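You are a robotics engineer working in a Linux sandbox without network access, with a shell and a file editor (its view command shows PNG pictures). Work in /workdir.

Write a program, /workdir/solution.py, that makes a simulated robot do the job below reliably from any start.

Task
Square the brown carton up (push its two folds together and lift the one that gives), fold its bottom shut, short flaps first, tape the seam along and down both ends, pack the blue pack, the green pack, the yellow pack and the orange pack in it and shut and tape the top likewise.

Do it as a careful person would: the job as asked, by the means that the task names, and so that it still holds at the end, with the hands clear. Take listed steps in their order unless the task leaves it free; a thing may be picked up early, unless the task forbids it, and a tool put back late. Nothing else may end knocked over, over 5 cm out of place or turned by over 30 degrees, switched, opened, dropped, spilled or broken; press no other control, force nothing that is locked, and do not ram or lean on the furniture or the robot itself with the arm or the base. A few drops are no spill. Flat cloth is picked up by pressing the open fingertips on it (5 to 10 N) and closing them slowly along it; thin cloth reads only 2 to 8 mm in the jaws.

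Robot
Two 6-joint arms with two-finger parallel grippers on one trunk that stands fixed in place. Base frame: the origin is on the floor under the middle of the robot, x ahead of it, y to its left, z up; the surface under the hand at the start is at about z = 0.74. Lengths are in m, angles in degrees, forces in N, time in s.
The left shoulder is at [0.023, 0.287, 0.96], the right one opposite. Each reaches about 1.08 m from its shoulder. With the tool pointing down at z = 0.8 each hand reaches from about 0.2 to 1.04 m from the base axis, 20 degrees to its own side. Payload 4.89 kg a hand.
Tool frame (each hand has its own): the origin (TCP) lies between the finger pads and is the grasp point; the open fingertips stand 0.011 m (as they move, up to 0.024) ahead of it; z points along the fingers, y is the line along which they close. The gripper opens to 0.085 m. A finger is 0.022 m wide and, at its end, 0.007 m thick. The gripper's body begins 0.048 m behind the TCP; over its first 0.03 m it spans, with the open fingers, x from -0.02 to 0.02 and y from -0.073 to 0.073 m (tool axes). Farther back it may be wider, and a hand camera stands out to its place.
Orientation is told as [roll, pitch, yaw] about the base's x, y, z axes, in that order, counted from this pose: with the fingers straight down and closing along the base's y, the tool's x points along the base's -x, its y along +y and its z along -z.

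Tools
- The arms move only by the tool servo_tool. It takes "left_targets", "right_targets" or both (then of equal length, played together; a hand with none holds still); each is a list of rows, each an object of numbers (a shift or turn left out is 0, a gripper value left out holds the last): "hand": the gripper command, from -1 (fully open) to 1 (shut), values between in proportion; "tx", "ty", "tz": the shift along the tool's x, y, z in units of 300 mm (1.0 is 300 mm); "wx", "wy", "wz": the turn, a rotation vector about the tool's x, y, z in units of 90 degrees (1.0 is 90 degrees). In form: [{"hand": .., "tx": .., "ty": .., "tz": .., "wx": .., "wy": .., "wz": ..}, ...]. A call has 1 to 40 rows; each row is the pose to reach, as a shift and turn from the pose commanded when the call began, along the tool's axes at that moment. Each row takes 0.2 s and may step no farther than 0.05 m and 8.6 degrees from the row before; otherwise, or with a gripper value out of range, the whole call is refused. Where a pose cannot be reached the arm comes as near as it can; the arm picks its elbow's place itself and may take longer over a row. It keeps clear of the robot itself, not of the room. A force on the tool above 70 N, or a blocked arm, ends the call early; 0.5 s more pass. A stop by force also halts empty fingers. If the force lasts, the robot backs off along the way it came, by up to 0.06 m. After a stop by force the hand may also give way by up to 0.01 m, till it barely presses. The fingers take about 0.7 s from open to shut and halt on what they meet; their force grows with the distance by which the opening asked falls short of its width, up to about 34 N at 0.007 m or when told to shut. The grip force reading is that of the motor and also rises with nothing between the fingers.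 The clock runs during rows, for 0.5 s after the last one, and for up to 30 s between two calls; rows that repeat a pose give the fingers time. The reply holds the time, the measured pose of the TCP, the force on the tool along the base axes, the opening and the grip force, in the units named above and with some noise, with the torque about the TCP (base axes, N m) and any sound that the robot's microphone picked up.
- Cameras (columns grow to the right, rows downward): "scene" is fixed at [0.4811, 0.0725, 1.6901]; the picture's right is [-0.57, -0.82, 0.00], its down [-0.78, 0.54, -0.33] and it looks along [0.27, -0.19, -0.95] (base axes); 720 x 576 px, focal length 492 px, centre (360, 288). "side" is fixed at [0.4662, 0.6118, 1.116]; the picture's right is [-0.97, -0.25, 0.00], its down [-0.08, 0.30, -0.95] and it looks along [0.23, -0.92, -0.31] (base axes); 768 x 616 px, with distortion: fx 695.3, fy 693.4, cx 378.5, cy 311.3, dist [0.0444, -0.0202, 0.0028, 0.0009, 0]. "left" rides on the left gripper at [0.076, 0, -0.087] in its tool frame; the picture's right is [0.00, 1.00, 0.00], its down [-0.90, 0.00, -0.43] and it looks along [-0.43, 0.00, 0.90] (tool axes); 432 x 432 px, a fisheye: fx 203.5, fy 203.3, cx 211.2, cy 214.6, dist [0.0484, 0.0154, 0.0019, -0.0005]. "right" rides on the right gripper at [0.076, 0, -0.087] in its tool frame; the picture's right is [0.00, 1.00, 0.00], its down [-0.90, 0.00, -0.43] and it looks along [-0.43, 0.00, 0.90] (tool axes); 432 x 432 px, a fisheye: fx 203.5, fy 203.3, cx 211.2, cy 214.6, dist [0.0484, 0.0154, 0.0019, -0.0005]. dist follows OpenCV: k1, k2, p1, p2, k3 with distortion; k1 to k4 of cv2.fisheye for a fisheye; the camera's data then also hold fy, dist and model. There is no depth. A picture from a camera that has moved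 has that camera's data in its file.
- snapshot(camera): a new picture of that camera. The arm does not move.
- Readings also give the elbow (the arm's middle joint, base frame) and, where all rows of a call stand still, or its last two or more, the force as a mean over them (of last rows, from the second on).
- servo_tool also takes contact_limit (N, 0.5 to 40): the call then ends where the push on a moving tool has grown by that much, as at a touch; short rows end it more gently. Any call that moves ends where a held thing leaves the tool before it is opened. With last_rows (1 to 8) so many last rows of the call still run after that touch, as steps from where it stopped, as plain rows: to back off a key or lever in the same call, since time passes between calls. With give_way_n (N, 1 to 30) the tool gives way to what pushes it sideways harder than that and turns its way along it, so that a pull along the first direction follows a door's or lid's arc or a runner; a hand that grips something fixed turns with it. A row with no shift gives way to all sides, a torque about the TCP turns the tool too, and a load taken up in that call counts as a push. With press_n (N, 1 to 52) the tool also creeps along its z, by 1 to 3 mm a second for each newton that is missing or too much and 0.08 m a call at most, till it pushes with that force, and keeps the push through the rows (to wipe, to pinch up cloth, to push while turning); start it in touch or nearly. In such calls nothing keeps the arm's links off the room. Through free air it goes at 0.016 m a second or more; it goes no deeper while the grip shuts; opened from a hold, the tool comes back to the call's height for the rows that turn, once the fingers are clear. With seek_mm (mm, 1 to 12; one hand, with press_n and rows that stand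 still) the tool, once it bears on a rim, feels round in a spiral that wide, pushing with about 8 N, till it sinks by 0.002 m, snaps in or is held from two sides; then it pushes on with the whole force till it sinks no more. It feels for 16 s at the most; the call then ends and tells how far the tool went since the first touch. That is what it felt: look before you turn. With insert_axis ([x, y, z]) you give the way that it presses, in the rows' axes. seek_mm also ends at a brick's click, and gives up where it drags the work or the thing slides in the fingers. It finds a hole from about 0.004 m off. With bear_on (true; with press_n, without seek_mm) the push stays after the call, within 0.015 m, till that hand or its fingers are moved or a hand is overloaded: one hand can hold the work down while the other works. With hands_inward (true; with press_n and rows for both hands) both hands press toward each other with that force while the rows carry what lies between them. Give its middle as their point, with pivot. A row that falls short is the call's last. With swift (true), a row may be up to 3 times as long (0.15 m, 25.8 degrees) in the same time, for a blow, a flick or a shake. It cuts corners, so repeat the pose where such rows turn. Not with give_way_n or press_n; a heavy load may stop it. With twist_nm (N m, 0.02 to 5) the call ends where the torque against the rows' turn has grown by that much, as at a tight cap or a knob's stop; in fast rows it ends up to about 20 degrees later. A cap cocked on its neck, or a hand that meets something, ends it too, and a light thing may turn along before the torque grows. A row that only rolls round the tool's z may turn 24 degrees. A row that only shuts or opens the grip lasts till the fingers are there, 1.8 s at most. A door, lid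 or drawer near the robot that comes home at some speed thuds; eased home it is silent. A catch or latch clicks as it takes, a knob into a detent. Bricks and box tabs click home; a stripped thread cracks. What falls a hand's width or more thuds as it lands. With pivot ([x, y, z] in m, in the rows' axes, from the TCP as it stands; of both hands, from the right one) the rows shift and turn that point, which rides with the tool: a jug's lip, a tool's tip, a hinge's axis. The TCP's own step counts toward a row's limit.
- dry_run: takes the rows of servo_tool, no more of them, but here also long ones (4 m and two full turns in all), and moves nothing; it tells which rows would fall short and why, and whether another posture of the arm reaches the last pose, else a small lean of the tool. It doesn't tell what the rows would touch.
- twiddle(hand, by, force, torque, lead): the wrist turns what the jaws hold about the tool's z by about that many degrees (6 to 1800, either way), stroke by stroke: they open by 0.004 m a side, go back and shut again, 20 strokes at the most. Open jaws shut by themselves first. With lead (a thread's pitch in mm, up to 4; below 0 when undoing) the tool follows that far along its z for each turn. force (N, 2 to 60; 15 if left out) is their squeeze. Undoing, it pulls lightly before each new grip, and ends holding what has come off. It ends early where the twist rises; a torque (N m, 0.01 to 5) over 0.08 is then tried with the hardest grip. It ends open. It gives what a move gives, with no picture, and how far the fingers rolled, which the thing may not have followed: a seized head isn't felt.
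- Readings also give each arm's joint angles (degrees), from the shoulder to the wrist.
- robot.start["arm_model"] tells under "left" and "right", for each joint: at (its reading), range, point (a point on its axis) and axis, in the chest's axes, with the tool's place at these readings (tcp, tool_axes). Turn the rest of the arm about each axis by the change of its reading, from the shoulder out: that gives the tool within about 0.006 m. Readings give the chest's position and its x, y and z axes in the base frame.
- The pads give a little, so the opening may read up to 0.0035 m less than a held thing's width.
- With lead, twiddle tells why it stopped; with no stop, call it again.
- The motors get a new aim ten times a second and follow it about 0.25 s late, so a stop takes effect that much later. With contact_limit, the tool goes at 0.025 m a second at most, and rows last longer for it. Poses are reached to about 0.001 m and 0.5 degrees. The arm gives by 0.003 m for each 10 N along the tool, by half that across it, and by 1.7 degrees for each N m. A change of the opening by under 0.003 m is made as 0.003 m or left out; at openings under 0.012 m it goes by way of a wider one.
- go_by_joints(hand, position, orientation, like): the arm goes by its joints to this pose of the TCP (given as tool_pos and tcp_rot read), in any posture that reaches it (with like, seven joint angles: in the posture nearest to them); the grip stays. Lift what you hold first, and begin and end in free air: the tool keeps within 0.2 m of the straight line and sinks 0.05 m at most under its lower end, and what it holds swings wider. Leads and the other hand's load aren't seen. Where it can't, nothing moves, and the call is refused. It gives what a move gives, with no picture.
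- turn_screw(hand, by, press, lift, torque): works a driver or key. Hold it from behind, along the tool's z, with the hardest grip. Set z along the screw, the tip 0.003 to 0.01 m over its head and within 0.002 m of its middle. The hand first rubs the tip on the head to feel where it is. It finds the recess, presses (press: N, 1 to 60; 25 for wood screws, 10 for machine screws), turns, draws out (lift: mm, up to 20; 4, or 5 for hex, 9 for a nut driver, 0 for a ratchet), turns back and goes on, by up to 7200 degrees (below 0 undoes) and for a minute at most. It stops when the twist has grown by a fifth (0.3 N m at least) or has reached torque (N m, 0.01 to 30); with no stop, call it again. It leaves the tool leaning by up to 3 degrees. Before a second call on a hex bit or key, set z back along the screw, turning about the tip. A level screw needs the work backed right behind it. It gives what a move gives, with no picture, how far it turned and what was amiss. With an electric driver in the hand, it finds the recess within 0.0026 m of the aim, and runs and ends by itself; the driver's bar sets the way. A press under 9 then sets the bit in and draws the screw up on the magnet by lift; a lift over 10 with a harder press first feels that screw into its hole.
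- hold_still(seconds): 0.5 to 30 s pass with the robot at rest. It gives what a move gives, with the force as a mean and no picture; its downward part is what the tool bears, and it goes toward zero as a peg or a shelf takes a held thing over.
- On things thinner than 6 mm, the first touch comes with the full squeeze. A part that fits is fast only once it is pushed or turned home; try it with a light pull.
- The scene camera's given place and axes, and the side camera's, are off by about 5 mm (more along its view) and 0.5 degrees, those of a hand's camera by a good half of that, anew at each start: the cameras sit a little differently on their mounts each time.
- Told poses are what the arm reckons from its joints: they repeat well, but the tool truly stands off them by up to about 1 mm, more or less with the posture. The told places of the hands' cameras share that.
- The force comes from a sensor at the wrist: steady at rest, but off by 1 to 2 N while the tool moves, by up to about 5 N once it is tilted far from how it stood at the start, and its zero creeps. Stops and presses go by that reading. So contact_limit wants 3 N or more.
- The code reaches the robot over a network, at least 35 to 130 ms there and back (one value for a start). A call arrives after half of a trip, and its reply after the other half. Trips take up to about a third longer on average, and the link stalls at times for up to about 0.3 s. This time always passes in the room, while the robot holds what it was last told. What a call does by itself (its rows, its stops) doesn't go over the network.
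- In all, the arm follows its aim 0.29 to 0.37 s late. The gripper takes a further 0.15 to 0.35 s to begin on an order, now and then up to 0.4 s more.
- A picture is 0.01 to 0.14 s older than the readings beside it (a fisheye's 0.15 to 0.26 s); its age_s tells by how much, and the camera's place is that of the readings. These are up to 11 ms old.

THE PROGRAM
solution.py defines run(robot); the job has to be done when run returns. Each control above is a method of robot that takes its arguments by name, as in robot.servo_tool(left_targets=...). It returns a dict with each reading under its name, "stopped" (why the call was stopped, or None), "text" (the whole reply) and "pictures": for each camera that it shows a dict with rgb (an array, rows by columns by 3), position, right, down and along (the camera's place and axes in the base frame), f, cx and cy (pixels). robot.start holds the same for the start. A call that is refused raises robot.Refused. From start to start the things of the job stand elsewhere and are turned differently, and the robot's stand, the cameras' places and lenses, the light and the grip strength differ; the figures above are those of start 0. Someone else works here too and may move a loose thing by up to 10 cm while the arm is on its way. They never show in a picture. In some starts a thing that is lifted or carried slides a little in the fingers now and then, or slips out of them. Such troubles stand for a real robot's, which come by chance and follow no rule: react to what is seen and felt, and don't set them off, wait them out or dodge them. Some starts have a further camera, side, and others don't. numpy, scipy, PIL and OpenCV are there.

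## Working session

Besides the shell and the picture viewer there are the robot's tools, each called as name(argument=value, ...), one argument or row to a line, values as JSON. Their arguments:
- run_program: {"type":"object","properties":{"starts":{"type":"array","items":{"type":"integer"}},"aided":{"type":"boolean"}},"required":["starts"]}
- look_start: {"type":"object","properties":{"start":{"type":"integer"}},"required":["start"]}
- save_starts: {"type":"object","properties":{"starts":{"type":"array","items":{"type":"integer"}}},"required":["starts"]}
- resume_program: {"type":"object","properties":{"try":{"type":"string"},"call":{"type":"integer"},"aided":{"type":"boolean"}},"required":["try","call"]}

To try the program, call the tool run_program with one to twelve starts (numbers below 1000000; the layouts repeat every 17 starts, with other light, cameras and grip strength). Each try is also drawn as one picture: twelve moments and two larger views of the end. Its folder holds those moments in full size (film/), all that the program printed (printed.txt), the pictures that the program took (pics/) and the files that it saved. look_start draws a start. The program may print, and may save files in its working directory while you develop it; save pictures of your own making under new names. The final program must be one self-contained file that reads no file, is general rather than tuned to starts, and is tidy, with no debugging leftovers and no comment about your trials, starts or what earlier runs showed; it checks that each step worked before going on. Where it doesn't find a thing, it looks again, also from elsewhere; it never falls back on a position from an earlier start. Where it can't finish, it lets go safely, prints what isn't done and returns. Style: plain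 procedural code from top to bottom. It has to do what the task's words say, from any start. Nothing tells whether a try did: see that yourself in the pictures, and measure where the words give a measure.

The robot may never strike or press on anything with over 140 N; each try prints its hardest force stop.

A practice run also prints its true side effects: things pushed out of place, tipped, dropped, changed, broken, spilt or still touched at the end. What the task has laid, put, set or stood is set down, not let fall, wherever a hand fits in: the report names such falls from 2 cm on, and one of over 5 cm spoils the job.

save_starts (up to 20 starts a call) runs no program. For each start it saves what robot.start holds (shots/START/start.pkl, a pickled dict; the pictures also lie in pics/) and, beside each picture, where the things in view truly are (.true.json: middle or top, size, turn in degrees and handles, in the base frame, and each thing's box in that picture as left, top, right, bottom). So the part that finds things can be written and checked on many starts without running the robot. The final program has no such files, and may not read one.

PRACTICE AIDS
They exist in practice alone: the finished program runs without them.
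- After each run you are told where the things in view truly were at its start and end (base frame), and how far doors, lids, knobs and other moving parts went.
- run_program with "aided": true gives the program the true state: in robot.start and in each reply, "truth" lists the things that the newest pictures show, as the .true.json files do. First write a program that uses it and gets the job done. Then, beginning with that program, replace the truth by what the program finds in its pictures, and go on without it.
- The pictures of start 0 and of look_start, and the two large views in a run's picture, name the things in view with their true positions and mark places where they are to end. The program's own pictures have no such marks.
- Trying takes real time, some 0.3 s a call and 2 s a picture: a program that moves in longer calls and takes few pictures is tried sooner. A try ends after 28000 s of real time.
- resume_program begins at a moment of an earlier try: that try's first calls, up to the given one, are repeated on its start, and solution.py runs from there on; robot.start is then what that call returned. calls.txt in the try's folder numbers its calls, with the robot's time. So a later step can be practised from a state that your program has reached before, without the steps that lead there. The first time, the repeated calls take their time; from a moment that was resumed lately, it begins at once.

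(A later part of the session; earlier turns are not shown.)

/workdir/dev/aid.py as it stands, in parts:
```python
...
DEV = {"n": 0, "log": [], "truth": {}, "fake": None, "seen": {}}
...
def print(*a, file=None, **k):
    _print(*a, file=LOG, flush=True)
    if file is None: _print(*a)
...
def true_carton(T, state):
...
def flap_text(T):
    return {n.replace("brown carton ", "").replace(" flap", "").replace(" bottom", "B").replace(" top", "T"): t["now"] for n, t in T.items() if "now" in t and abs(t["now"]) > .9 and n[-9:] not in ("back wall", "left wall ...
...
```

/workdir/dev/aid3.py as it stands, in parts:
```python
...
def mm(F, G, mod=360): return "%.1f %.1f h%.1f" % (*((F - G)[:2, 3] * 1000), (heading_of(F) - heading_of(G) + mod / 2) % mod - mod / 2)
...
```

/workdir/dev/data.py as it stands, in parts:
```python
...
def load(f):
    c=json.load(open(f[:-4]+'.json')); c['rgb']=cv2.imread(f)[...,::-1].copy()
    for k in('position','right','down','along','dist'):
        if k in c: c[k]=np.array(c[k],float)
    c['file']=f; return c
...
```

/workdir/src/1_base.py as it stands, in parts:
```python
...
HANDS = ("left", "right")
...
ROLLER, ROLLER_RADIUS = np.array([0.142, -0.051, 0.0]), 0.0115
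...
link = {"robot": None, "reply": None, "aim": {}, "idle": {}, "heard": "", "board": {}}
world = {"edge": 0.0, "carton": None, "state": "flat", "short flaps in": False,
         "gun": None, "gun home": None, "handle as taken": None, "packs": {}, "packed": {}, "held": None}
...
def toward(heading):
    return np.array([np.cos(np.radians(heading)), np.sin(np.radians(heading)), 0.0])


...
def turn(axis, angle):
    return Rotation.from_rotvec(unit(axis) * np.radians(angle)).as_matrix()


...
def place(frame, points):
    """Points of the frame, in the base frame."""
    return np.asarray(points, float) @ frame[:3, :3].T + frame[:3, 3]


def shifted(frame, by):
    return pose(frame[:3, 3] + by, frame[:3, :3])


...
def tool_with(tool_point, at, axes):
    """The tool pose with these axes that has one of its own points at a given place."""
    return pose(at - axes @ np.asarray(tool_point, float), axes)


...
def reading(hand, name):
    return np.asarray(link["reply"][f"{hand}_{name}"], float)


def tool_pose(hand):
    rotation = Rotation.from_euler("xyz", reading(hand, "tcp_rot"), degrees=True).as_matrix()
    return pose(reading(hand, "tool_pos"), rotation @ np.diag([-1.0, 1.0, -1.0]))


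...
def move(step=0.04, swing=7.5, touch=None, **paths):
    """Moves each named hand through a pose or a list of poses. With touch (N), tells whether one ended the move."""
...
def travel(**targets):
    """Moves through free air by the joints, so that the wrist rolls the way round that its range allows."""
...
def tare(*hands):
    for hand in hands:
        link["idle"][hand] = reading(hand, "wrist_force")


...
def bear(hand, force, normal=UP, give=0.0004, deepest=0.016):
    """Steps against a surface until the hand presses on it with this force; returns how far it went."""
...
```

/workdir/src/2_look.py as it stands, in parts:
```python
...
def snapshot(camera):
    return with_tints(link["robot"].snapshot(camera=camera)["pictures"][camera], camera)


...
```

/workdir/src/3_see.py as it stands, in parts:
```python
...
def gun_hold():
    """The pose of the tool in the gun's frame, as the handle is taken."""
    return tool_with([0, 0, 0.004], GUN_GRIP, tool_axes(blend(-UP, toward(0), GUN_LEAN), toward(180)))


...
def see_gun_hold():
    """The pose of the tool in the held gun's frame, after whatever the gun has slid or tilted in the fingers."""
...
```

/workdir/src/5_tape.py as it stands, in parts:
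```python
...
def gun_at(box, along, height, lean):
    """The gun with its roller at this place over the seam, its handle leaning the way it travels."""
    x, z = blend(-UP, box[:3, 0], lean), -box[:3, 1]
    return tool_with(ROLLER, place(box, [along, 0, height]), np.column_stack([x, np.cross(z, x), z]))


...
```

```bash
cd /workdir && cat dev/bv.sh dev/bf.sh dev/res2.py dev/res.py dev/x1.py dev/aid3.py; cat dev/aid.py | head -120; cat dev/mv.py
```

```text
#!/bin/bash
# real vision + logging (works aided or not); extra files may override run
cd /workdir; cat src/[1-7]_*.py dev/aid.py dev/aid3.py "$@" > solution.py; python3 -m py_compile solution.py
#!/bin/bash
# final build
cd /workdir; cat src/[1-7]_*.py > solution.py; python3 -m py_compile solution.py
"""res2.py RUN n : appends a shim that restores the world logged at snapshot n and calls experiment()"""
import sys,glob,pickle,base64
d=sorted(glob.glob('/workdir/runs/%s*'%sys.argv[1]))[0]; marks,am=pickle.load(open(d+'/marks.pkl','rb')); n=int(sys.argv[2])
w=[e for e in pickle.load(open(d+'/log.pkl','rb')) if e['n']<=n][-1]['world']; bd=list(marks.values())[-1][2]
blob=base64.b64encode(pickle.dumps((w,am,bd))).decode()
open('/workdir/solution.py','a').write('''
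import base64
def run(robot):
    w, am, link["board"] = pickle.loads(base64.b64decode(%r)); world.update(w); DEV["n"] = %d
    robot.start.update({"arm_model": am, "chest position": [0, 0, .96], "chest axes": np.eye(3)})
    link.update(robot=robot); servo(left_targets=[{"tx": 0.}], right_targets=[{"tx": 0.}])
    for h in HANDS: link["aim"][h] = tool_pose(h)
    experiment()
'''%(blob,n))
"""res.py RUN 'step title part' : appends a resume shim to solution.py, prints the call number"""
import sys,glob,pickle,base64
d=sorted(glob.glob('/workdir/runs/%s*'%sys.argv[1]))[0]; marks,am=pickle.load(open(d+'/marks.pkl','rb'))
t=[k for k in marks if sys.argv[2] in k][0]; n,w,bd=marks[t]
blob=base64.b64encode(pickle.dumps((w,am,bd))).decode()
open('/workdir/solution.py','a').write('''
import base64
_run, _att = run, attempt
def attempt(title, *a):
    if title == %r: DEV["go"] = True
    return _att(title, *a) if DEV.get("go") else True
def run(robot):
    w, am, link["board"] = pickle.loads(base64.b64decode(%r)); world.update(w); DEV["n"] = %d
    robot.start.update({"arm_model": am, "chest position": [0, 0, .96], "chest axes": np.eye(3)})
    link.update(robot=robot); servo(left_targets=[{"tx": 0.}], right_targets=[{"tx": 0.}]); robot.start.update({k: v for k, v in link["reply"].items() if k != "pictures"})
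    for h in HANDS: link["aim"][h] = tool_pose(h)
    _run(robot)
'''%(t,blob,n))
print(d.split('/')[-1],n)
def experiment():
    box = world["carton"]; along, across = box[:3, 0], box[:3, 1]; out = []
    def st(tag):
        F = (reading("right", "wrist_force") - link["idle"]["right"]) @ box[:3, :3]
        out.append("%s %.0f,%.0f %s" % (tag, F[0], F[2], link["heard"].replace("heard: ", "").replace(", ", "").replace("rip", "r").replace("snap", "S"))); link["heard"] = ""
    H0 = see_gun_hold(); lean = 25
    for tilt, side, force, step in [(t, s, 7, .008) for t in (0, -4, 4, -8) for s in (0, .008, -.008)] + [(0, 0, 11, .008), (0, 0, 7, .003), (0, .004, 7, .008), (0, -.004, 7, .008)]:
        H = tool_with(ROLLER, ROLLER, turn([0, 1, 0], tilt)) @ H0; b = shifted(box, across * side)
        move(step=.03, right=[gun_at(b, .1, .14, lean) @ H, gun_at(b, .1, .07, lean) @ H])
        tare("right"); st("free")
        move(step=.004, right=gun_at(b, .1, .06, lean) @ H)
        bear("right", force, give=.0007); st("down")
        move(step=step, right=shifted(link["aim"]["right"], -along * .09)); st("fwd")
        snapshot("right"); t = DEV["truth"]["red tape gun"]
        move(step=.03, right=shifted(link["aim"]["right"], UP * .08)); st("lift")
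        print(tilt, side, force, step, " | ".join(out), t["tilt"], place(np.linalg.inv(box), t["centre"])[1].round(3)); out.clear()

# ---------------------------------------------------------------- DEV: real vision, logged against the truth
def snapshot(camera, raw=snapshot):
    return with_tints(raw(camera), camera)
def mm(F, G, mod=360): return "%.1f %.1f h%.1f" % (*((F - G)[:2, 3] * 1000), (heading_of(F) - heading_of(G) + mod / 2) % mod - mod / 2)
def note(*a): print("   >>", DEV["n"], *a, file=LOG)
def find_carton(picture, state, guess, reach, swing, raw=find_carton):
    s, F = raw(picture, state, guess, reach, swing); e = ""
    try: e = mm(F, true_carton(DEV["truth"], state))
    except Exception: pass
    note("carton", state, "%.2f" % s, F[:2, 3], "%.1f" % heading_of(F), "| moved", mm(F, guess), "| err", e, "slots %.2f" % slots_shown(picture, F) if state == "flat" else "", flap_text(DEV["truth"]))
    return s, F
def find_gun(picture, raw=find_gun):
    F = raw(picture); note("gun", None if F is None else (F[:2, 3], round(heading_of(F))), mm(F, true_thing(DEV["truth"], "red tape gun", 0)) if F is not None and "red tape gun" in DEV["truth"] else "")
    return F
def find_pack(picture, name, raw=find_pack):
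    s, F, size = raw(picture, name); t = DEV["truth"].get(name + " pack")
    note(name, "%.2f" % s, "" if F is None else F[:3, 3], "" if size in (None, PACKS[name]) else size, t and F is not None and mm(F, true_thing(DEV["truth"], name + " pack", 0), 180), t and (t["centre"], t["tilt"]))
    return s, F, size
def see_handle(raw=see_handle):
    q = raw(); t = DEV["truth"].get("red tape gun")
    note("handle", q.round(1), t and ((place(gun_hold(), place(np.linalg.inv(tool_pose("right")), t["centre"])) * 1000).round(1), t["tilt"]))
    return q
def tape_shown(picture, box, a, b, raw=tape_shown):
    v = raw(picture, box, a, b); note("tape", v); return v
_attempt = attempt
def attempt(title, *a):
    DEV.setdefault("marks", {})[title] = (DEV["n"], pickle.loads(pickle.dumps(world)), dict(link["board"])); pickle.dump((DEV["marks"], link["robot"].start.get("arm_model")), open("marks.pkl", "wb")); print("== %d %s" % (DEV["n"], title), file=LOG)
    return _attempt(title, *a)
# ---------------------------------------------------------------- DEV: truth in place of vision
import pickle, sys
np.set_printoptions(precision=4, suppress=True, linewidth=170)
DEV = {"n": 0, "log": [], "truth": {}, "fake": None, "seen": {}}
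_servo = servo
LOG = open("moves.txt", "w"); _print = print
def print(*a, file=None, **k):
    _print(*a, file=LOG, flush=True)
    if file is None: _print(*a)
def where():
    f = sys._getframe(2); out = []
    while f:
        if f.f_code.co_name not in ("move", "servo", "run", "<module>", "<dictcomp>") and f.f_code.co_filename == where.__code__.co_filename: out.append("%s:%d" % (f.f_code.co_name, f.f_lineno))
        f = f.f_back
    return " ".join(out[:3])
def servo(**a):
    r = _servo(**a); DEV["n"] += 1
    if DEV["fake"] is None:
        odd = [l[:150] for l in r["text"].split("\n") if l.startswith("heard") or "out of reach" in l]
        if True:
            print(file=LOG, flush=True, *["%d t%.0f %s |" % (DEV["n"], r["time"], where())], *["%s %s F%s g%.4f" % (h[0], r[h + "_tool_pos"], r[h + "_wrist_force"], r[h + "_finger_gap"]) for h in HANDS], *[(r["stopped"] or "")[:90]], *odd)
    return r
def snapshot(camera):
    r = link["robot"].snapshot(camera=camera); p = r["pictures"][camera]; DEV["n"] += 1; t = r.get("truth") or []
    if isinstance(t, dict): t = t.get("things", t)
    DEV["truth"] = {x["name"]: x for x in t}; DEV["seen"].update(DEV["truth"])
    if DEV["fake"] is None:
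        DEV["log"].append(dict(n=DEV["n"], cam=camera, where=where(), truth=DEV["truth"], world=pickle.loads(pickle.dumps(world)), tool={h: tool_pose(h) for h in HANDS}, gap={h: float(reading(h, "finger_gap")) for h in HANDS}))
        pickle.dump(DEV["log"], open("log.pkl", "wb"))
    return p
def true_carton(T, state):
    if state == "flat":
        if "brown carton" in T: t = T["brown carton"]; return level_pose(*t["centre"][:2], t["yaw"]) @ pose([.075, 0, 0], np.eye(3))
        t = T["brown carton inside"]; return level_pose(*t["top"][:2], t["yaw"]) @ pose([.075, .042, 0], np.eye(3))
    A = []; B = []
    for e, s in (("bottom", -1), ("top", 1)):
        for n, p in (("front", [0, s * .048, -.0768]), ("back", [0, s * .048, .0768]), ("left", [-.1068, s * .0435, 0]), ("right", [.1068, s * .0435, 0])):
            t = T.get(f"brown carton {n} {e} flap")
            if t: A.append(p); B.append(t["pivot"])
    for n, p in (("", [0, 0, -.0768]), (" back wall", [0, 0, .0768]), (" left wall", [-.1068, 0, 0]), (" right wall", [.1068, 0, 0])):
        t = T.get("brown carton" + n)
        if t: A.append(p); B.append(t["centre"])
    A = np.array(A); B = np.array(B); R = Rotation.align_vectors(B - B.mean(0), A - A.mean(0))[0].as_matrix()
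    c = B.mean(0) - R @ A.mean(0)
    F = level_pose(c[0], c[1], heading_of(R), c[2] - BENCH)
    return F
def flap_text(T):
    return {n.replace("brown carton ", "").replace(" flap", "").replace(" bottom", "B").replace(" top", "T"): t["now"] for n, t in T.items() if "now" in t and abs(t["now"]) > .9 and n[-9:] not in ("back wall", "left wall")}
def true_thing(T, name, height):
    t = T[name]; return level_pose(*t["centre"][:2], t["yaw"], height)
def say(tag, F, *more):
    if DEV["fake"] is None: print("   >>", tag, F[:3, 3], "%.1f" % heading_of(F), *more)
import sys,re
# mv.py run from to [skip-regex]
import glob
d=sorted(glob.glob('/workdir/runs/%s*'%sys.argv[1]))[0]; a,b=int(sys.argv[2]),int(sys.argv[3]); skip=sys.argv[4] if len(sys.argv)>4 else r'grip:|rise:|travel:'
n=0; prev={}
for l in open(d+'/moves.txt'):
    m=re.match(r'(\d+) t(\d+) (.*?) \| l (\[.*?\]) F(\[.*?\]) g(\S+) r (\[.*?\]) F(\[.*?\]) g(\S+)(.*)',l)
    if m:
        n=int(m[1]); o=[]
        for h,(p,F,g) in(('l',m.group(4,5,6)),('r',m.group(7,8,9))):
            p=eval(p);F=eval(F)
            if h not in prev or max(abs(x-y) for x,y in zip(p,prev[h][0]))>.0006 or max(abs(x-y) for x,y in zip(F,prev[h][1]))>1.2: o.append('%s %d,%d,%d F%.0f,%.0f,%.0f'%(h,*[round(x*1000) for x in p],*F))
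            prev[h]=p,F
        if a<=n<=b and (not re.search(skip,m[3]) or m[10].strip()): print(n,re.sub(r':\d+','',m[3]).split()[0],*o,m[10].strip().replace('heard: ','').replace('stopped in ','')[:70])
    elif a<=n<=b: print(re.sub(r'(?<![0-9])0\.','.',l.rstrip()[:200]))
```

```bash
cd /workdir && cat runs/035_start9/printed.txt | cut -c1-420 | head -30; python3 dev/mv.py 028_start9 345 385 | cut -c1-190
```

```text
A 140 0,0  | 135 -1,0  | 114 3,-1  | bear 5,0  | 108 4,-1  | 75 3,8  | bear -0.0011 2,6  | 20 3,6  | 0 3,6  | 0 1,-1 
A 140 -1,0  | 135 -1,0  | 114 1,-0  | bear 6,1  | 108 5,-1 r | 75 2,9 rrr | bear -0.0019 1,7  | 20 2,7 r | 0 2,7  | 0 1,0 S
B 140 -1,0  | 135 -1,0  | 114 2,-0  | bear 6,-1 r | 108 6,-1 Sr | 75 2,9 rrr | bear 0.0000 2,9  | 20 3,6  | 0 2,8  | 0 2,-1 S
C 140 -1,1  | 135 -1,1  | 114 3,-0  | bear 5,0  | 108 4,-1  | 75 2,10 rrr | 20 2,7  | 0 2,8  | 0 1,-0 S
D 140 -1,0  | 135 -0,1  | 114 1,-1  | bear 5,-1  | 108 5,-1 rSr | 75 2,9 rrr | bear -0.0021 0,6  | 20 1,6 r | 0 2,6  | 0 -0,-0 S
E 140 -0,0  | 135 0,0  | 114 1,0  | bear 5,-0 r | 108 5,-0 Sr | 75 1,9 rrr | bear -0.0026 0,6  | 20 2,5 rr | 0 1,5  | 0 1,-1 S
   >> 346 gun (array([ .7041, -.5054]), 28)
348 come_down r 654,-550,831 F1,-1,1 
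349 take_gun r 653,-550,772 F2,-0,1 
   >> 351 handle [-1.3 -.2  1.5  1.1] (array([ 1.8,  1.4, -.1]), 0)
352 take_gun r 654,-550,802 F1,-0,-3 
   >> 355 handle [-1.1 -.1  7.   1.7] (array([ 1.7,  1.2, -4. ]), 94)
356 roll r 838,-309,998 F2,-1,-3 
   >> 357 handle [-1.  -.   7.1  2.2] (array([ 2.4,  1.7, -3.5]), 93)
358 roll r 835,-307,993 F1,-0,-3 
   >> 359 handle [-1.  -.1  7.   1.8] (array([ 2.1,  1.1, -3. ]), 93)
360 roll r 819,-291,993 F2,-2,-4 
361 bear r 816,-289,993 F4,-3,-3 
362 bear r 816,-288,994 F5,-4,-3 rip
   >> 363 handle [-1.1 -.3  6.8  1.6] (array([ 1.4,  1.2, -3.3]), 93)
364 roll r 739,-214,1058 F2,-2,6 snap, rip, rip
365 bear r 739,-213,1058 F2,-2,4 rip
366 bear r 739,-213,1059 F2,-1,1 
367 bear r 739,-213,1059 F2,-1,3 
   >> 368 handle [-1.2  .1  6.3 -.3] (array([ 2.1,  1.6, -3.2]), 92)
369 roll r 688,-160,1054 F2,-2,3 
370 lay_strip l 630,-116,875 F2,1,1 r 688,-160,1054 F3,-1,-0 row 4 (left hand): the held thing left the tool; the commanded pose is
371 lay_strip l 623,-110,893 F2,1,1 r 688,-160,1054 F2,-1,-2 
373 lay_strip l 717,-98,880 F1,-0,2 
374 lay_strip l 717,-98,867 F2,-0,2 
375 bear l 717,-98,864 F1,-1,4 
376 bear l 717,-97,863 F0,-0,9 
377 bear l 717,-97,862 F-1,-0,14 
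378 bear 
   >> 379 handle [-1.3  .1  6.4  .1] (array([ 1.8,  1.4, -3.8]), 94)
380 roll r 544,-20,1008 F3,-2,1 snap, rip
   >> 381 handle [-1.4 -.3  5.2 -.2] (array([ 2. ,  1.9, -2.6]), 92)
382 roll l 717,-98,862 F4,-4,15 r 513,8,934 F-14,12,16 
Trying to shut and tape its top: the tape gun has slipped out of the fingers.
383 withdraw l 718,-81,886 F1,-0,1 r 520,3,924 F3,-2,-4 
384 withdraw l 719,-82,1044 F1,-1,2 
```

```bash
cd /workdir && cat > dev/x1.py <<'EOF'
def experiment():
    box0 = world["carton"]; along, across = box0[:3, 0], box0[:3, 1]; out = []
    def st(tag):
        F = (reading("right", "wrist_force") - link["idle"]["right"]) @ box0[:3, :3]
        out.append("%s %.0f,%.0f %s" % (tag, F[0], F[2], link["heard"].replace("heard: ", "").replace(", ", "").replace("rip", "r").replace("snap", "S"))); link["heard"] = ""
    travel(right=gun_at(box0, 0.16, 0.1, 0) @ gun_hold())
    for side in (.005, 0, -.005, .0025, -.0025, .009):
      try:
        box = shifted(box0, across * side); trim = 0
        H = see_gun_hold()
        def roll(*stations, step=0.005):
            move(step=step, swing=3, right=[gun_at(box, *station) @ shifted(H, toward(0) * trim) for station in stations]); st("%d" % (stations[-1][0] * 1000))
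        roll((0.16, 0.1, 0), (0.14, 0.0, 0), (0.135, -0.005, 0), step=0.02); tare("right"); out.clear()
        roll((0.114, -0.005, 0))
        box = shifted(box, -along * (bear("right", 6, along, give=0.0015) - 0.006)); st("bear")
        roll((0.108, 0.024, 0))
        roll((0.110, 0.04, 10), (0.112, 0.052, 20), (0.112, 0.058, 20), (0.108, 0.0605, 20), (0.102, 0.060, 20), (0.09, 0.058, 20), (0.075, 0.057, 20))
        for x in (.05, .025, 0): roll((x, .057, 25))
        snapshot("right"); t = DEV["truth"]["red tape gun"]
        roll((0, .1, 25), (.16, .14, 0), step=.03)
        print(side, " | ".join(out), t["tilt"], place(np.linalg.inv(box0), t["centre"])[1].round(4)); out.clear()
      except Trouble as e: print(side, out, e)
    T = DEV["seen"]; print(mm(box0, true_carton(T, "closed")), flap_text(T))
EOF
dev/bv.sh dev/x1.py && python3 dev/res2.py 028_start9 355
```

```text
(no output)
```

resume_program(
  try="028_start9",
  call=355,
  aided=true,
)

```text
start 9: the program crashed; ended at 794 s after 4 calls; force stops 0; side effects: pk carton back top is still touched; pk carton front top is still touched; pk gun is still touched; picture: runs/037_start9/film.png
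truly, at the start (base frame, m): brown carton middle [0.647, -0.168, 0.742], turned -80.0 degrees; blue pack middle [0.625, 0.077, 0.757], turned 120.0 degrees; brown carton inside top [0.605, -0.176, 0.818], turned -80.0 degrees; green pack middle [0.582, 0.184, 0.755], turned 174.0 degrees; yellow pack middle [0.744, 0.021, 0.753], turned 37.0 degrees; orange pack middle [0.813, 0.204, 0.754], turned 68.0 degrees; brown carton back wall middle [0.672, -0.316, 0.751], turned to 178.0 degrees (shut 90.0, open 0.0); brown carton back bottom flap middle [0.587, -0.331, 0.751], turned to 0.0 degrees (shut 90.0, open 0.0); brown carton right wall middle [0.678, -0.346, 0.744], turned to 2.0 degrees (shut 90.0, open 0.0); brown carton right bottom flap middle [0.596, -0.36, 0.744], turned to -0.0 degrees (shut 90.0, open 0.0); brown carton back top flap middle [0.757, -0.301, 0.751], turned to 0.0 degrees (shut 90.0, open 0.0); brown carton front bottom flap middle [0.561, -0.183, 0.742], turned to 0.0 degrees (shut 90.0, open 0.0); brown carton left wall middle [0.641, -0.139, 0.748], turned to 2.0 degrees (shut 90.0, open 0.0); brown carton left bottom flap middle [0.56, -0.153, 0.748], turned to 0.0 degrees (shut 90.0, open 0.0); brown carton front top flap middle [0.732, -0.153, 0.742], turned to 0.0 degrees (shut 90.0, open 0.0); brown carton left top flap middle [0.723, -0.124, 0.748], turned to 0.0 degrees (shut 90.0, open 0.0)
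truly, at the end (base frame, m): brown carton middle [0.763, -0.129, 0.79], turned -45.0 degrees; orange pack middle [0.678, -0.152, 0.795], turned -46.0 degrees; brown carton left top flap middle [0.662, -0.135, 0.834], turned to 90.0 degrees (shut 90.0, open 0.0); brown carton left wall middle [0.634, -0.109, 0.79], turned to 88.1 degrees (shut 90.0, open 0.0); red tape gun middle [0.853, -0.31, 0.925], turned 55.0 degrees; brown carton back top flap middle [0.684, -0.214, 0.838], turned to 90.3 degrees (shut 90.0, open 0.0); brown carton front top flap middle [0.735, -0.156, 0.838], turned to 90.3 degrees (shut 90.0, open 0.0); brown carton back wall middle [0.657, -0.241, 0.79], turned to 91.9 degrees (shut 90.0, open 0.0); brown carton right top flap middle [0.757, -0.235, 0.834], turned to 90.0 degrees (shut 90.0, open 0.0); brown carton right wall middle [0.785, -0.261, 0.79], turned to 88.1 degrees (shut 90.0, open 0.0); carton leaflet middle [1.033, -0.173, 0.873], turned -84.0 degrees; yellow cable reel middle [1.101, -0.52, 0.775], turned 0.0 degrees; parcel tape roll middle [0.951, 0.15, 0.764], turned 0.0 degrees
truly, parts that move: brown carton back wall turns from 90 (shut) to 0 (open) degrees: 178 at the start, 91.9 to 178 on the way, 91.9 at the end; brown carton back bottom flap turns from 90 (shut) to 0 (open) degrees: 0 at the start, 0 to 0 on the way, 0 at the end; brown carton right wall turns from 90 (shut) to 0 (open) degrees: 2 at the start, 2 to 88.1 on the way, 88.1 at the end; brown carton right bottom flap turns from 90 (shut) to 0 (open) degrees: -0 at the start, -0 to -0 on the way, -0 at the end; brown carton back top flap turns from 90 (shut) to 0 (open) degrees: 0 at the start, 0 to 90.3 on the way, 90.3 at the end; brown carton front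 bottom flap turns from 90 (shut) to 0 (open) degrees: 0 at the start, 0 to 0 on the way, 0 at the end; brown carton left wall turns from 90 (shut) to 0 (open) degrees: 2 at the start, 2 to 88.1 on the way, 88.1 at the end; brown carton left bottom flap turns from 90 (shut) to 0 (open) degrees: 0 at the start, 0 to 0 on the way, 0 at the end
Traceback (most recent call last):
  File "solution.py", line 1492, in run
    experiment()
    ~~~~~~~~~~^^
  File "solution.py", line 1474, in experiment
    roll((0.16, 0.1, 0), (0.14, 0.0, 0), (0.135, -0.005, 0), step=0.02); tare("right"); out.clear()
    ~~~~^^^^^^^^^^^^^^^^^^^^^^^^^^^^^^^^^^^^^^^^^^^^^^^^^^^^^^^^^^^^^^^
  File "solution.py", line 1473, in roll
    move(step=step, swing=3, right=[gun_at(box, *station) @ shifted(H, toward(0) * trim) for station in stations]); st("%d" % (stations[-1][0] * 1000))
                                                                                                                    ~~^^^^^^^^^^^^^^^^^^^^^^^^^^^^^^^^^
  File "solution.py", line 1465, in st
    F = (reading("right", "wrist_force") - link["idle"]["right"]) @ box0[:3, :3]
                                           ~~~~~~~~~~~~^^^^^^^^^
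KeyError: 'right'
```

```bash
cd /workdir && sed -i 's/^    travel(right=gun_at(box0, 0.16, 0.1, 0) @ gun_hold())/    tare(*HANDS); travel(right=gun_at(box0, 0.16, 0.1, 0) @ gun_hold())/' dev/x1.py && dev/bv.sh dev/x1.py && python3 dev/res2.py 028_start9 355
```

```text
(no output)
```

resume_program(
  try="028_start9",
  call=355,
  aided=true,
)

```text
start 9: the program ran to its end; ended at 939 s after 78 calls; force stops 0; side effects: pk carton back top is still touched; pk carton front top is still touched; pk gun is still touched; picture: runs/038_start9/film.png
truly, at the start (base frame, m): brown carton middle [0.647, -0.168, 0.742], turned -80.0 degrees; blue pack middle [0.625, 0.077, 0.757], turned 120.0 degrees; brown carton inside top [0.605, -0.176, 0.818], turned -80.0 degrees; green pack middle [0.582, 0.184, 0.755], turned 174.0 degrees; yellow pack middle [0.744, 0.021, 0.753], turned 37.0 degrees; orange pack middle [0.813, 0.204, 0.754], turned 68.0 degrees; brown carton back wall middle [0.672, -0.316, 0.751], turned to 178.0 degrees (shut 90.0, open 0.0); brown carton back bottom flap middle [0.587, -0.331, 0.751], turned to 0.0 degrees (shut 90.0, open 0.0); brown carton right wall middle [0.678, -0.346, 0.744], turned to 2.0 degrees (shut 90.0, open 0.0); brown carton right bottom flap middle [0.596, -0.36, 0.744], turned to -0.0 degrees (shut 90.0, open 0.0); brown carton back top flap middle [0.757, -0.301, 0.751], turned to 0.0 degrees (shut 90.0, open 0.0); brown carton front bottom flap middle [0.561, -0.183, 0.742], turned to 0.0 degrees (shut 90.0, open 0.0); brown carton left wall middle [0.641, -0.139, 0.748], turned to 2.0 degrees (shut 90.0, open 0.0); brown carton left bottom flap middle [0.56, -0.153, 0.748],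 turned to 0.0 degrees (shut 90.0, open 0.0); brown carton front top flap middle [0.732, -0.153, 0.742], turned to 0.0 degrees (shut 90.0, open 0.0); brown carton left top flap middle [0.723, -0.124, 0.748], turned to 0.0 degrees (shut 90.0, open 0.0)
truly, at the end (base frame, m): brown carton middle [0.763, -0.129, 0.79], turned -45.0 degrees; brown carton left top flap middle [0.662, -0.135, 0.834], turned to 90.0 degrees (shut 90.0, open 0.0); brown carton left wall middle [0.635, -0.109, 0.79], turned to 88.0 degrees (shut 90.0, open 0.0); red tape gun middle [0.868, -0.323, 1.069], turned 59.0 degrees; brown carton back top flap middle [0.684, -0.214, 0.838], turned to 90.3 degrees (shut 90.0, open 0.0); brown carton front top flap middle [0.736, -0.156, 0.838], turned to 90.3 degrees (shut 90.0, open 0.0); brown carton back wall middle [0.657, -0.241, 0.79], turned to 92.0 degrees (shut 90.0, open 0.0); brown carton right top flap middle [0.757, -0.235, 0.834], turned to 90.0 degrees (shut 90.0, open 0.0); brown carton right wall middle [0.785, -0.261, 0.79], turned to 88.0 degrees (shut 90.0, open 0.0); carton leaflet middle [1.033, -0.173, 0.873], turned -84.0 degrees; parcel tape roll middle [0.951, 0.15, 0.764], turned 0.0 degrees
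truly, parts that move: brown carton back wall turns from 90 (shut) to 0 (open) degrees: 178 at the start, 91.9 to 178 on the way, 92 at the end; brown carton back bottom flap turns from 90 (shut) to 0 (open) degrees: 0 at the start, 0 to 0 on the way, 0 at the end; brown carton right wall turns from 90 (shut) to 0 (open) degrees: 2 at the start, 2 to 88.1 on the way, 88 at the end; brown carton right bottom flap turns from 90 (shut) to 0 (open) degrees: -0 at the start, -0 to -0 on the way, -0 at the end; brown carton back top flap turns from 90 (shut) to 0 (open) degrees: 0 at the start, 0 to 90.3 on the way, 90.3 at the end; brown carton front bottom flap turns from 90 (shut) to 0 (open) degrees: 0 at the start, 0 to 0 on the way, 0 at the end; brown carton left wall turns from 90 (shut) to 0 (open) degrees: 2 at the start, 2 to 88.1 on the way, 88 at the end; brown carton left bottom flap turns from 90 (shut) to 0 (open) degrees: 0 at the start, 0 to 0 on the way, 0 at the end
0.005 114 1,-0  | bear 5,-0  | 108 4,-2  | 75 2,7  | 50 1,6  | 25 1,7  | 0 2,6  | 160 -1,-1  92 0.0109
0 114 2,-1  | bear 5,-1 r | 108 4,-1 Sr | 75 2,8 r | 50 2,7 rr | 25 2,6 r | 0 2,6 r | 160 -0,-1 S 92 0.0059
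-0.005 114 2,-0  | bear 6,0 r | 108 4,-1 Sr | 75 1,8 rrr | 50 2,7 r | 25 2,7 r | 0 1,7 r | 160 -0,-1 S 92 0.0011
0.0025 114 3,-0  | bear 6,0 r | 108 4,-1 Sr | 75 3,9 rr | 50 2,7 r | 25 2,6 r | 0 2,7 r | 160 -0,-0 S 91 0.0053
-0.0025 114 2,-1  | bear 5,-1 r | 108 4,-0 Sr | 75 1,8 rrr | 50 1,6 r | 25 2,7 r | 0 2,7 r | 160 -1,0 S 91 0.0018
0.009 114 1,-1  | bear 5,-1  | 108 5,-2 r | 75 1,8 r | 50 2,6 r | 25 1,6 r | 0 2,7 r | 160 -1,-1 S 91 0.0124
1.0 -3.3 h0.5 {'leftT': 90.0, 'backT': 90.3, 'frontT': 90.3, 'rightT': 90.0, 'right wall': 88.0}
```

```bash
cd /workdir && python3 - <<'EOF'
import pickle,glob
L=pickle.load(open('runs/038_start9/log.pkl','rb'))
for e in L[:4]:
    print(e['n'], e['truth'].get('red tape gun'))
EOF
grep -n ">>" runs/038_start9/moves.txt | head -8; ls runs/038_start9/pics | head; ls shots/9/pics
grep -n "snap" runs/028_start2/moves.txt runs/028_start7/moves.txt runs/027_start*/moves.txt runs/026_start*/moves.txt | sed 's/| l .* r \[/ r [/' | cut -c1-190
```

```text
358 {'name': 'red tape gun', 'centre': [0.866, -0.333, 1.031], 'size': [0.307, 0.125, 0.058], 'yaw': 49.0, 'tilt': 93, 'foot_top_z': [0.876, 1.187], 'handles': [[0.85, -0.326, 1.125]]}
368 {'name': 'red tape gun', 'centre': [0.71, -0.172, 1.001], 'size': [0.307, 0.125, 0.058], 'yaw': -39.0, 'tilt': 92, 'foot_top_z': [0.835, 1.167], 'handles': [[0.667, -0.135, 1.078]]}
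370 {'name': 'red tape gun', 'centre': [0.869, -0.328, 1.07], 'size': [0.307, 0.125, 0.058], 'yaw': 48.0, 'tilt': 92, 'foot_top_z': [0.915, 1.225], 'handles': [[0.855, -0.318, 1.163]]}
379 {'name': 'red tape gun', 'centre': [0.709, -0.178, 1.001], 'size': [0.307, 0.125, 0.058], 'yaw': -39.0, 'tilt': 92, 'foot_top_z': [0.835, 1.167], 'handles': [[0.666, -0.141, 1.077]]}
3:   >> 358 handle [-1.1 -0.1  7.1  2.1] (array([ 2.9,  0.7, -4.2]), 93)
15:   >> 370 handle [-0.9 -0.1  6.7  1.8] (array([ 2.5,  1.4, -2.5]), 92)
26:   >> 381 handle [-0.8  0.   6.6  1.9] (array([ 2.4,  1.6, -3.3]), 92)
40:   >> 395 handle [-0.3  0.1  6.3  2.3] (array([ 2.4,  1. , -2.8]), 92)
52:   >> 407 handle [-0.1  0.1  6.1  2. ] (array([ 3.5,  1.8, -2.7]), 91)
65:   >> 420 handle [0.3 0.1 5.9 2. ] (array([ 3.7,  1.8, -2.1]), 91)
407_right.json
407_right.png
410_right.json
410_right.png
420_right.json
420_right.png
422_right.json
422_right.png
432_right.json
432_right.png
000_left.json
000_left.png
000_left.true.json
000_right.json
000_right.png
000_right.true.json
000_scene.json
000_scene.png
000_scene.true.json
000_side.json
000_side.png
000_side.true.json
runs/028_start2/moves.txt:173:156 t313 roll:1106 lay_strip:1142 shut_and_tape:1153  r [0.5484, 0.0439, 1.0383] F[-6.3, 5.5, -1.4] g0.0225  heard: snap
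runs/028_start2/moves.txt:428:370 t846 roll:1106 lay_strip:1118 shut_and_tape:1153  r [0.7339, -0.1708, 1.0562] F[0.2, 0.7, -1.7] g0.0220  heard: snap, rip, rip
runs/028_start2/moves.txt:446:388 t880 roll:1106 lay_strip:1138 shut_and_tape:1153  r [0.5197, 0.0519, 0.9255] F[-6.0, 5.5, -1.5] g0.0220  heard: rip, rip, snap, rip
runs/028_start7/moves.txt:171:149 t296 roll:1106 lay_strip:1142 shut_and_tape:1153  r [0.6389, 0.0075, 1.0382] F[-2.5, 5.0, -1.2] g0.0225  heard: snap
runs/028_start7/moves.txt:533:458 t1054 roll:1106 lay_strip:1118 shut_and_tape:1153  r [0.841, -0.2147, 1.0601] F[-0.9, 1.7, -1.1] g0.0221  heard: snap, rip, rip
runs/028_start7/moves.txt:551:476 t1085 roll:1106 lay_strip:1142 shut_and_tape:1153  r [0.6436, -0.0092, 0.9443] F[-4.3, 5.0, 0.0] g0.0231  heard: snap, rip
runs/028_start7/moves.txt:554:479 t1090 lay_strip:1146 shut_and_tape:1153 attempt:1353  r [0.6188, 0.0161, 1.0502] F[-0.3, 1.6, -0.1] g0.0231  heard: snap
runs/027_start0/moves.txt:167:142 t291 roll:1077 lay_strip:1113 shut_and_tape:1124  r [0.539, -0.0119, 1.0389] F[-1.4, 3.9, -5.9] g0.0221  heard: snap
runs/027_start3/moves.txt:160:138 t282 roll:1077 lay_strip:1113 shut_and_tape:1124  r [0.5412, 0.0481, 1.0395] F[-5.0, 4.1, -3.9] g0.0225  heard: snap
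```

```bash
cd /workdir && cat > dev/x1.py <<'EOF'
def experiment():
    box0 = world["carton"]; along, across = box0[:3, 0], box0[:3, 1]; out = []
    def st(tag):
        F = (reading("right", "wrist_force") - link["idle"]["right"]) @ box0[:3, :3]
        out.append("%s %.0f,%.0f,%.0f %s" % (tag, *F, link["heard"].replace("heard: ", "").replace(", ", "").replace("rip", "r").replace("snap", "S"))); link["heard"] = ""
    tare(*HANDS); travel(right=gun_at(box0, 0.16, 0.1, 0) @ gun_hold())
    H0 = see_gun_hold()
    for side, tilt, yaw in ((0, 0, 0), (0, 0, 0), (0, 0, 3), (0, 0, -3), (0, 3, 0), (0, -3, 0), (0, 0, 0), (0, 0, 6), (0, 0, -6), (0, 0, 0)):
      try:
        box = shifted(box0, across * side)
        H = tool_with(ROLLER, ROLLER, turn([0, 1, 0], tilt) @ turn([1, 0, 0], yaw)) @ H0
        def roll(*stations, step=0.005):
            move(step=step, swing=3, right=[gun_at(box, *station) @ H for station in stations]); st("%d" % (stations[-1][1] * 1000))
        roll((0.14, -0.015, 0), (0.135, -0.015, 0), step=0.02); tare("right"); out.clear()
        roll((0.114, -0.015, 0))
        box = shifted(box, -along * (bear("right", 6, along, give=0.0015) - 0.006)); st("bear")
        for z in (-.003, .009, .021, .03): roll((0.108, z, 0))
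        snapshot("right"); t = DEV["truth"]["red tape gun"]; snapshot("scene")
        roll((.14, .03, 0), (.23, .06, 0), step=.03)
        print(side, tilt, yaw, " | ".join(out), t["tilt"], t["yaw"]); out.clear()
      except Trouble as e: print(side, out, e)
EOF
dev/bv.sh dev/x1.py && python3 dev/res2.py 028_start9 355
```

```text
(no output)
```

resume_program(
  try="028_start9",
  call=355,
  aided=true,
)

```text
start 9: the program ran to its end; ended at 929 s after 118 calls; force stops 0; side effects: pk carton back top is still touched; pk carton front top is still touched; pk gun is still touched; picture: runs/039_start9/film.png
truly, at the start (base frame, m): brown carton middle [0.647, -0.168, 0.742], turned -80.0 degrees; blue pack middle [0.625, 0.077, 0.757], turned 120.0 degrees; brown carton inside top [0.605, -0.176, 0.818], turned -80.0 degrees; green pack middle [0.582, 0.184, 0.755], turned 174.0 degrees; yellow pack middle [0.744, 0.021, 0.753], turned 37.0 degrees; orange pack middle [0.813, 0.204, 0.754], turned 68.0 degrees; brown carton back wall middle [0.672, -0.316, 0.751], turned to 178.0 degrees (shut 90.0, open 0.0); brown carton back bottom flap middle [0.587, -0.331, 0.751], turned to 0.0 degrees (shut 90.0, open 0.0); brown carton right wall middle [0.678, -0.346, 0.744], turned to 2.0 degrees (shut 90.0, open 0.0); brown carton right bottom flap middle [0.596, -0.36, 0.744], turned to -0.0 degrees (shut 90.0, open 0.0); brown carton back top flap middle [0.757, -0.301, 0.751], turned to 0.0 degrees (shut 90.0, open 0.0); brown carton front bottom flap middle [0.561, -0.183, 0.742], turned to 0.0 degrees (shut 90.0, open 0.0); brown carton left wall middle [0.641, -0.139, 0.748], turned to 2.0 degrees (shut 90.0, open 0.0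); brown carton left bottom flap middle [0.56, -0.153, 0.748], turned to 0.0 degrees (shut 90.0, open 0.0); brown carton front top flap middle [0.732, -0.153, 0.742], turned to 0.0 degrees (shut 90.0, open 0.0); brown carton left top flap middle [0.723, -0.124, 0.748], turned to 0.0 degrees (shut 90.0, open 0.0)
truly, at the end (base frame, m): brown carton middle [0.763, -0.129, 0.79], turned -45.0 degrees; orange pack middle [0.678, -0.151, 0.795], turned -46.0 degrees; brown carton left top flap middle [0.662, -0.135, 0.834], turned to 90.0 degrees (shut 90.0, open 0.0); brown carton left wall middle [0.635, -0.109, 0.79], turned to 88.0 degrees (shut 90.0, open 0.0); red tape gun middle [0.913, -0.381, 0.987], turned 69.0 degrees; brown carton back top flap middle [0.684, -0.214, 0.838], turned to 90.3 degrees (shut 90.0, open 0.0); brown carton front top flap middle [0.735, -0.156, 0.838], turned to 90.3 degrees (shut 90.0, open 0.0); brown carton back wall middle [0.657, -0.241, 0.79], turned to 92.0 degrees (shut 90.0, open 0.0); brown carton right top flap middle [0.757, -0.235, 0.834], turned to 90.0 degrees (shut 90.0, open 0.0); brown carton right wall middle [0.785, -0.261, 0.79], turned to 88.0 degrees (shut 90.0, open 0.0); carton leaflet middle [1.033, -0.173, 0.873], turned -84.0 degrees; yellow cable reel middle [1.101, -0.52, 0.775], turned 0.0 degrees; parcel tape roll middle [0.951, 0.15, 0.764], turned 0.0 degrees; black cable reel middle [1.031, -0.67, 0.775], turned 0.0 degrees
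truly, parts that move: brown carton back wall turns from 90 (shut) to 0 (open) degrees: 178 at the start, 91.9 to 178 on the way, 92 at the end; brown carton back bottom flap turns from 90 (shut) to 0 (open) degrees: 0 at the start, 0 to 0 on the way, 0 at the end; brown carton right wall turns from 90 (shut) to 0 (open) degrees: 2 at the start, 2 to 88.1 on the way, 88 at the end; brown carton right bottom flap turns from 90 (shut) to 0 (open) degrees: -0 at the start, -0 to -0 on the way, -0 at the end; brown carton back top flap turns from 90 (shut) to 0 (open) degrees: 0 at the start, 0 to 90.3 on the way, 90.3 at the end; brown carton front bottom flap turns from 90 (shut) to 0 (open) degrees: 0 at the start, 0 to 0 on the way, 0 at the end; brown carton left wall turns from 90 (shut) to 0 (open) degrees: 2 at the start, 2 to 88.1 on the way, 88 at the end; brown carton left bottom flap turns from 90 (shut) to 0 (open) degrees: 0 at the start, 0 to 0 on the way, 0 at the end
0 0 0 -15 3,-1,0  | bear 6,-0,-0 r | -3 4,-0,-1 r | 9 4,0,-2 Sr | 21 4,-0,-1 r | 30 4,-1,-1  | 60 -1,-1,-0 S 92 6.0
0 0 0 -15 1,0,0  | bear 6,1,0 r | -3 4,1,-2 r | 9 5,0,-1 Sr | 21 5,1,-2 r | 30 4,0,-2  | 60 -1,0,0 S 92 -9.0
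0 0 3 -15 2,-0,-0  | bear 6,1,0 r | -3 5,-0,-1 r | 9 5,0,-2 Sr | 21 5,-0,-1 r | 30 5,1,-1  | 60 -0,-0,-1 S 92 -8.0
0 0 -3 -15 2,-2,1  | bear 6,-0,1 r | -3 5,-1,0 r | 9 5,-1,-1 Sr | 21 5,-1,-1 r | 30 5,-0,0  | 60 -1,-1,0 S 91 -12.0
0 3 0 -15 3,0,-0 r | bear 6,-0,0  | -3 6,-0,-1 r | 9 5,0,-1 Sr | 21 5,0,-1 r | 30 5,0,-1  | 60 0,-0,-1 S 94 18.0
0 -3 0 -15 2,1,-0  | bear 6,0,0 r | -3 5,0,-1 r | 9 4,1,-1 Sr | 21 4,0,-1 r | 30 4,1,-2  | 60 -1,0,-0 S 88 -86.0
0 0 0 -15 2,-0,-0  | bear 5,0,-0 r | -3 5,-1,-1 r | 9 5,-0,-1 Sr | 21 5,-0,-1 r | 30 4,-0,-1  | 60 -0,-0,-0 S 91 -16.0
0 0 6 -15 2,1,-2  | bear 5,1,-1 r | -3 5,1,-1 r | 9 4,1,-2 Sr | 21 5,1,-2 r | 30 4,0,-2  | 60 -0,1,-1 S 91 -23.0
0 0 -6 -15 2,1,-1  | bear 5,1,-1 r | -3 5,1,-1 r | 9 5,1,-0 Sr | 21 4,1,-1 r | 30 4,1,-1  | 60 -1,1,-0 S 91 -17.0
0 0 0 -15 2,-1,0  | bear 5,0,0 r | -3 4,-0,-1 r | 9 4,-1,-1 Sr | 21 4,-1,-0 r | 30 5,-1,-1  | 60 -0,-0,0 S 91 -27.0
```

```bash
cd /workdir; ls runs/039_start9/pics | head -8; cat dev/show.py; python3 - <<'EOF'
import glob
from PIL import Image
fs=sorted(glob.glob('/workdir/runs/039_start9/pics/*.png'))
r=[f for f in fs if 'right' in f][0]; s=[f for f in fs if 'scene' in f][0]
a=Image.open(r).resize((576,576)); b=Image.open(s)
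o=Image.new('RGB',(576+720,576)); o.paste(a,(0,0)); o.paste(b,(576,0)); o.save('/workdir/dev/v.png')
EOF
```

```text
407_right.json
407_right.png
410_right.json
410_right.png
419_right.json
419_right.png
420_scene.json
420_scene.png
import cv2, numpy as np, sys, glob
# usage: show.py out scale cols files...   (file[:x0,y0,x1,y1])
out,sc,cols=sys.argv[1],float(sys.argv[2]),int(sys.argv[3])
L=[]
for f in sys.argv[4:]:
    f,*c=f.split(':')
    for g in sorted(glob.glob(f)):
        im=cv2.imread(g)
        if c:
            x0,y0,x1,y1=map(int,c[0].split(',')); im=im[y0:y1,x0:x1]
        im=cv2.resize(im,None,fx=sc,fy=sc,interpolation=cv2.INTER_CUBIC if sc>1 else cv2.INTER_AREA)
        cv2.putText(im,g.split('/')[-1][:-4],(4,16),0,.55,(0,255,0),2); L.append(im)
H=max(i.shape[0] for i in L); W=max(i.shape[1] for i in L)
L=[cv2.copyMakeBorder(i,0,H-i.shape[0],0,W-i.shape[1],0) for i in L]
while len(L)%cols: L.append(np.zeros_like(L[0]))
cv2.imwrite(out,np.vstack([np.hstack(L[i:i+cols]) for i in range(0,len(L),cols)]))
```

View /workdir/dev/v.png

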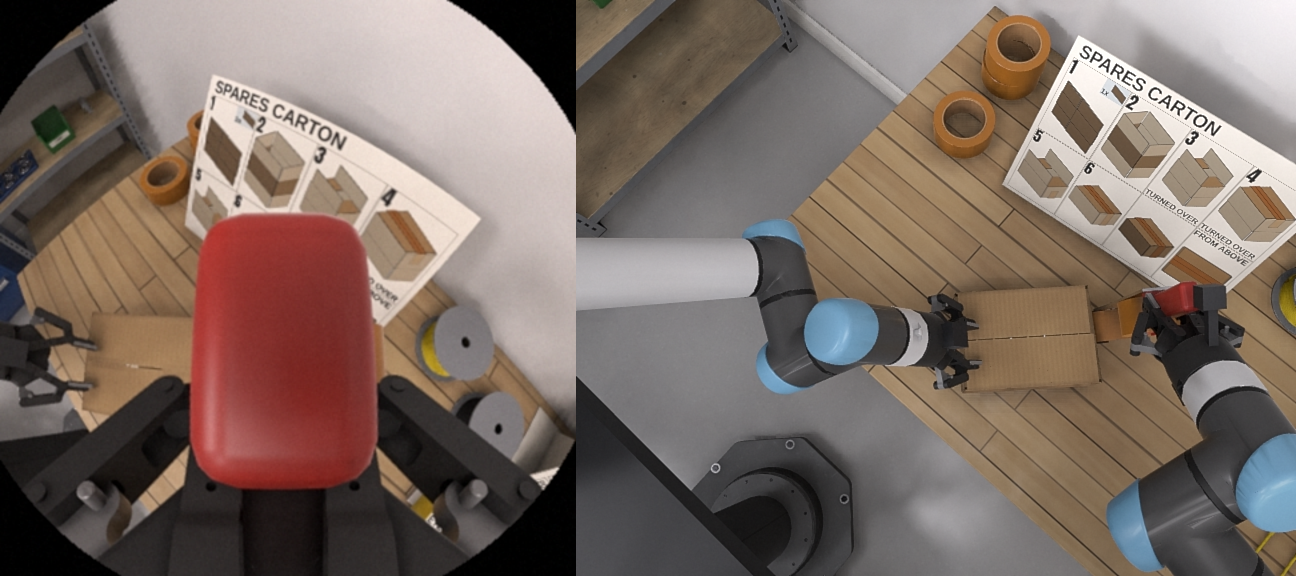

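```bash
cd /workdir && cat > dev/x1.py <<'EOF'
def experiment():
    box = world["carton"]; along, across = box[:3, 0], box[:3, 1]
    tare(*HANDS); travel(right=gun_at(box, 0.16, 0.1, 0) @ gun_hold())
    H0 = see_gun_hold()
    for station in ((.16, .1, 0), (.13, .075, 20), (.07, .075, 20), (.03, .075, 25), (.14, .08, 0), (.135, -.005, 0)):
        move(right=gun_at(box, *station) @ H0); snapshot("right"); snapshot("left"); print(DEV["n"], DEV["truth"].get("red tape gun"))
    print(tool_pose("left"), box)
EOF
dev/bv.sh dev/x1.py && python3 dev/res2.py 028_start9 355
```

```text
(no output)
```

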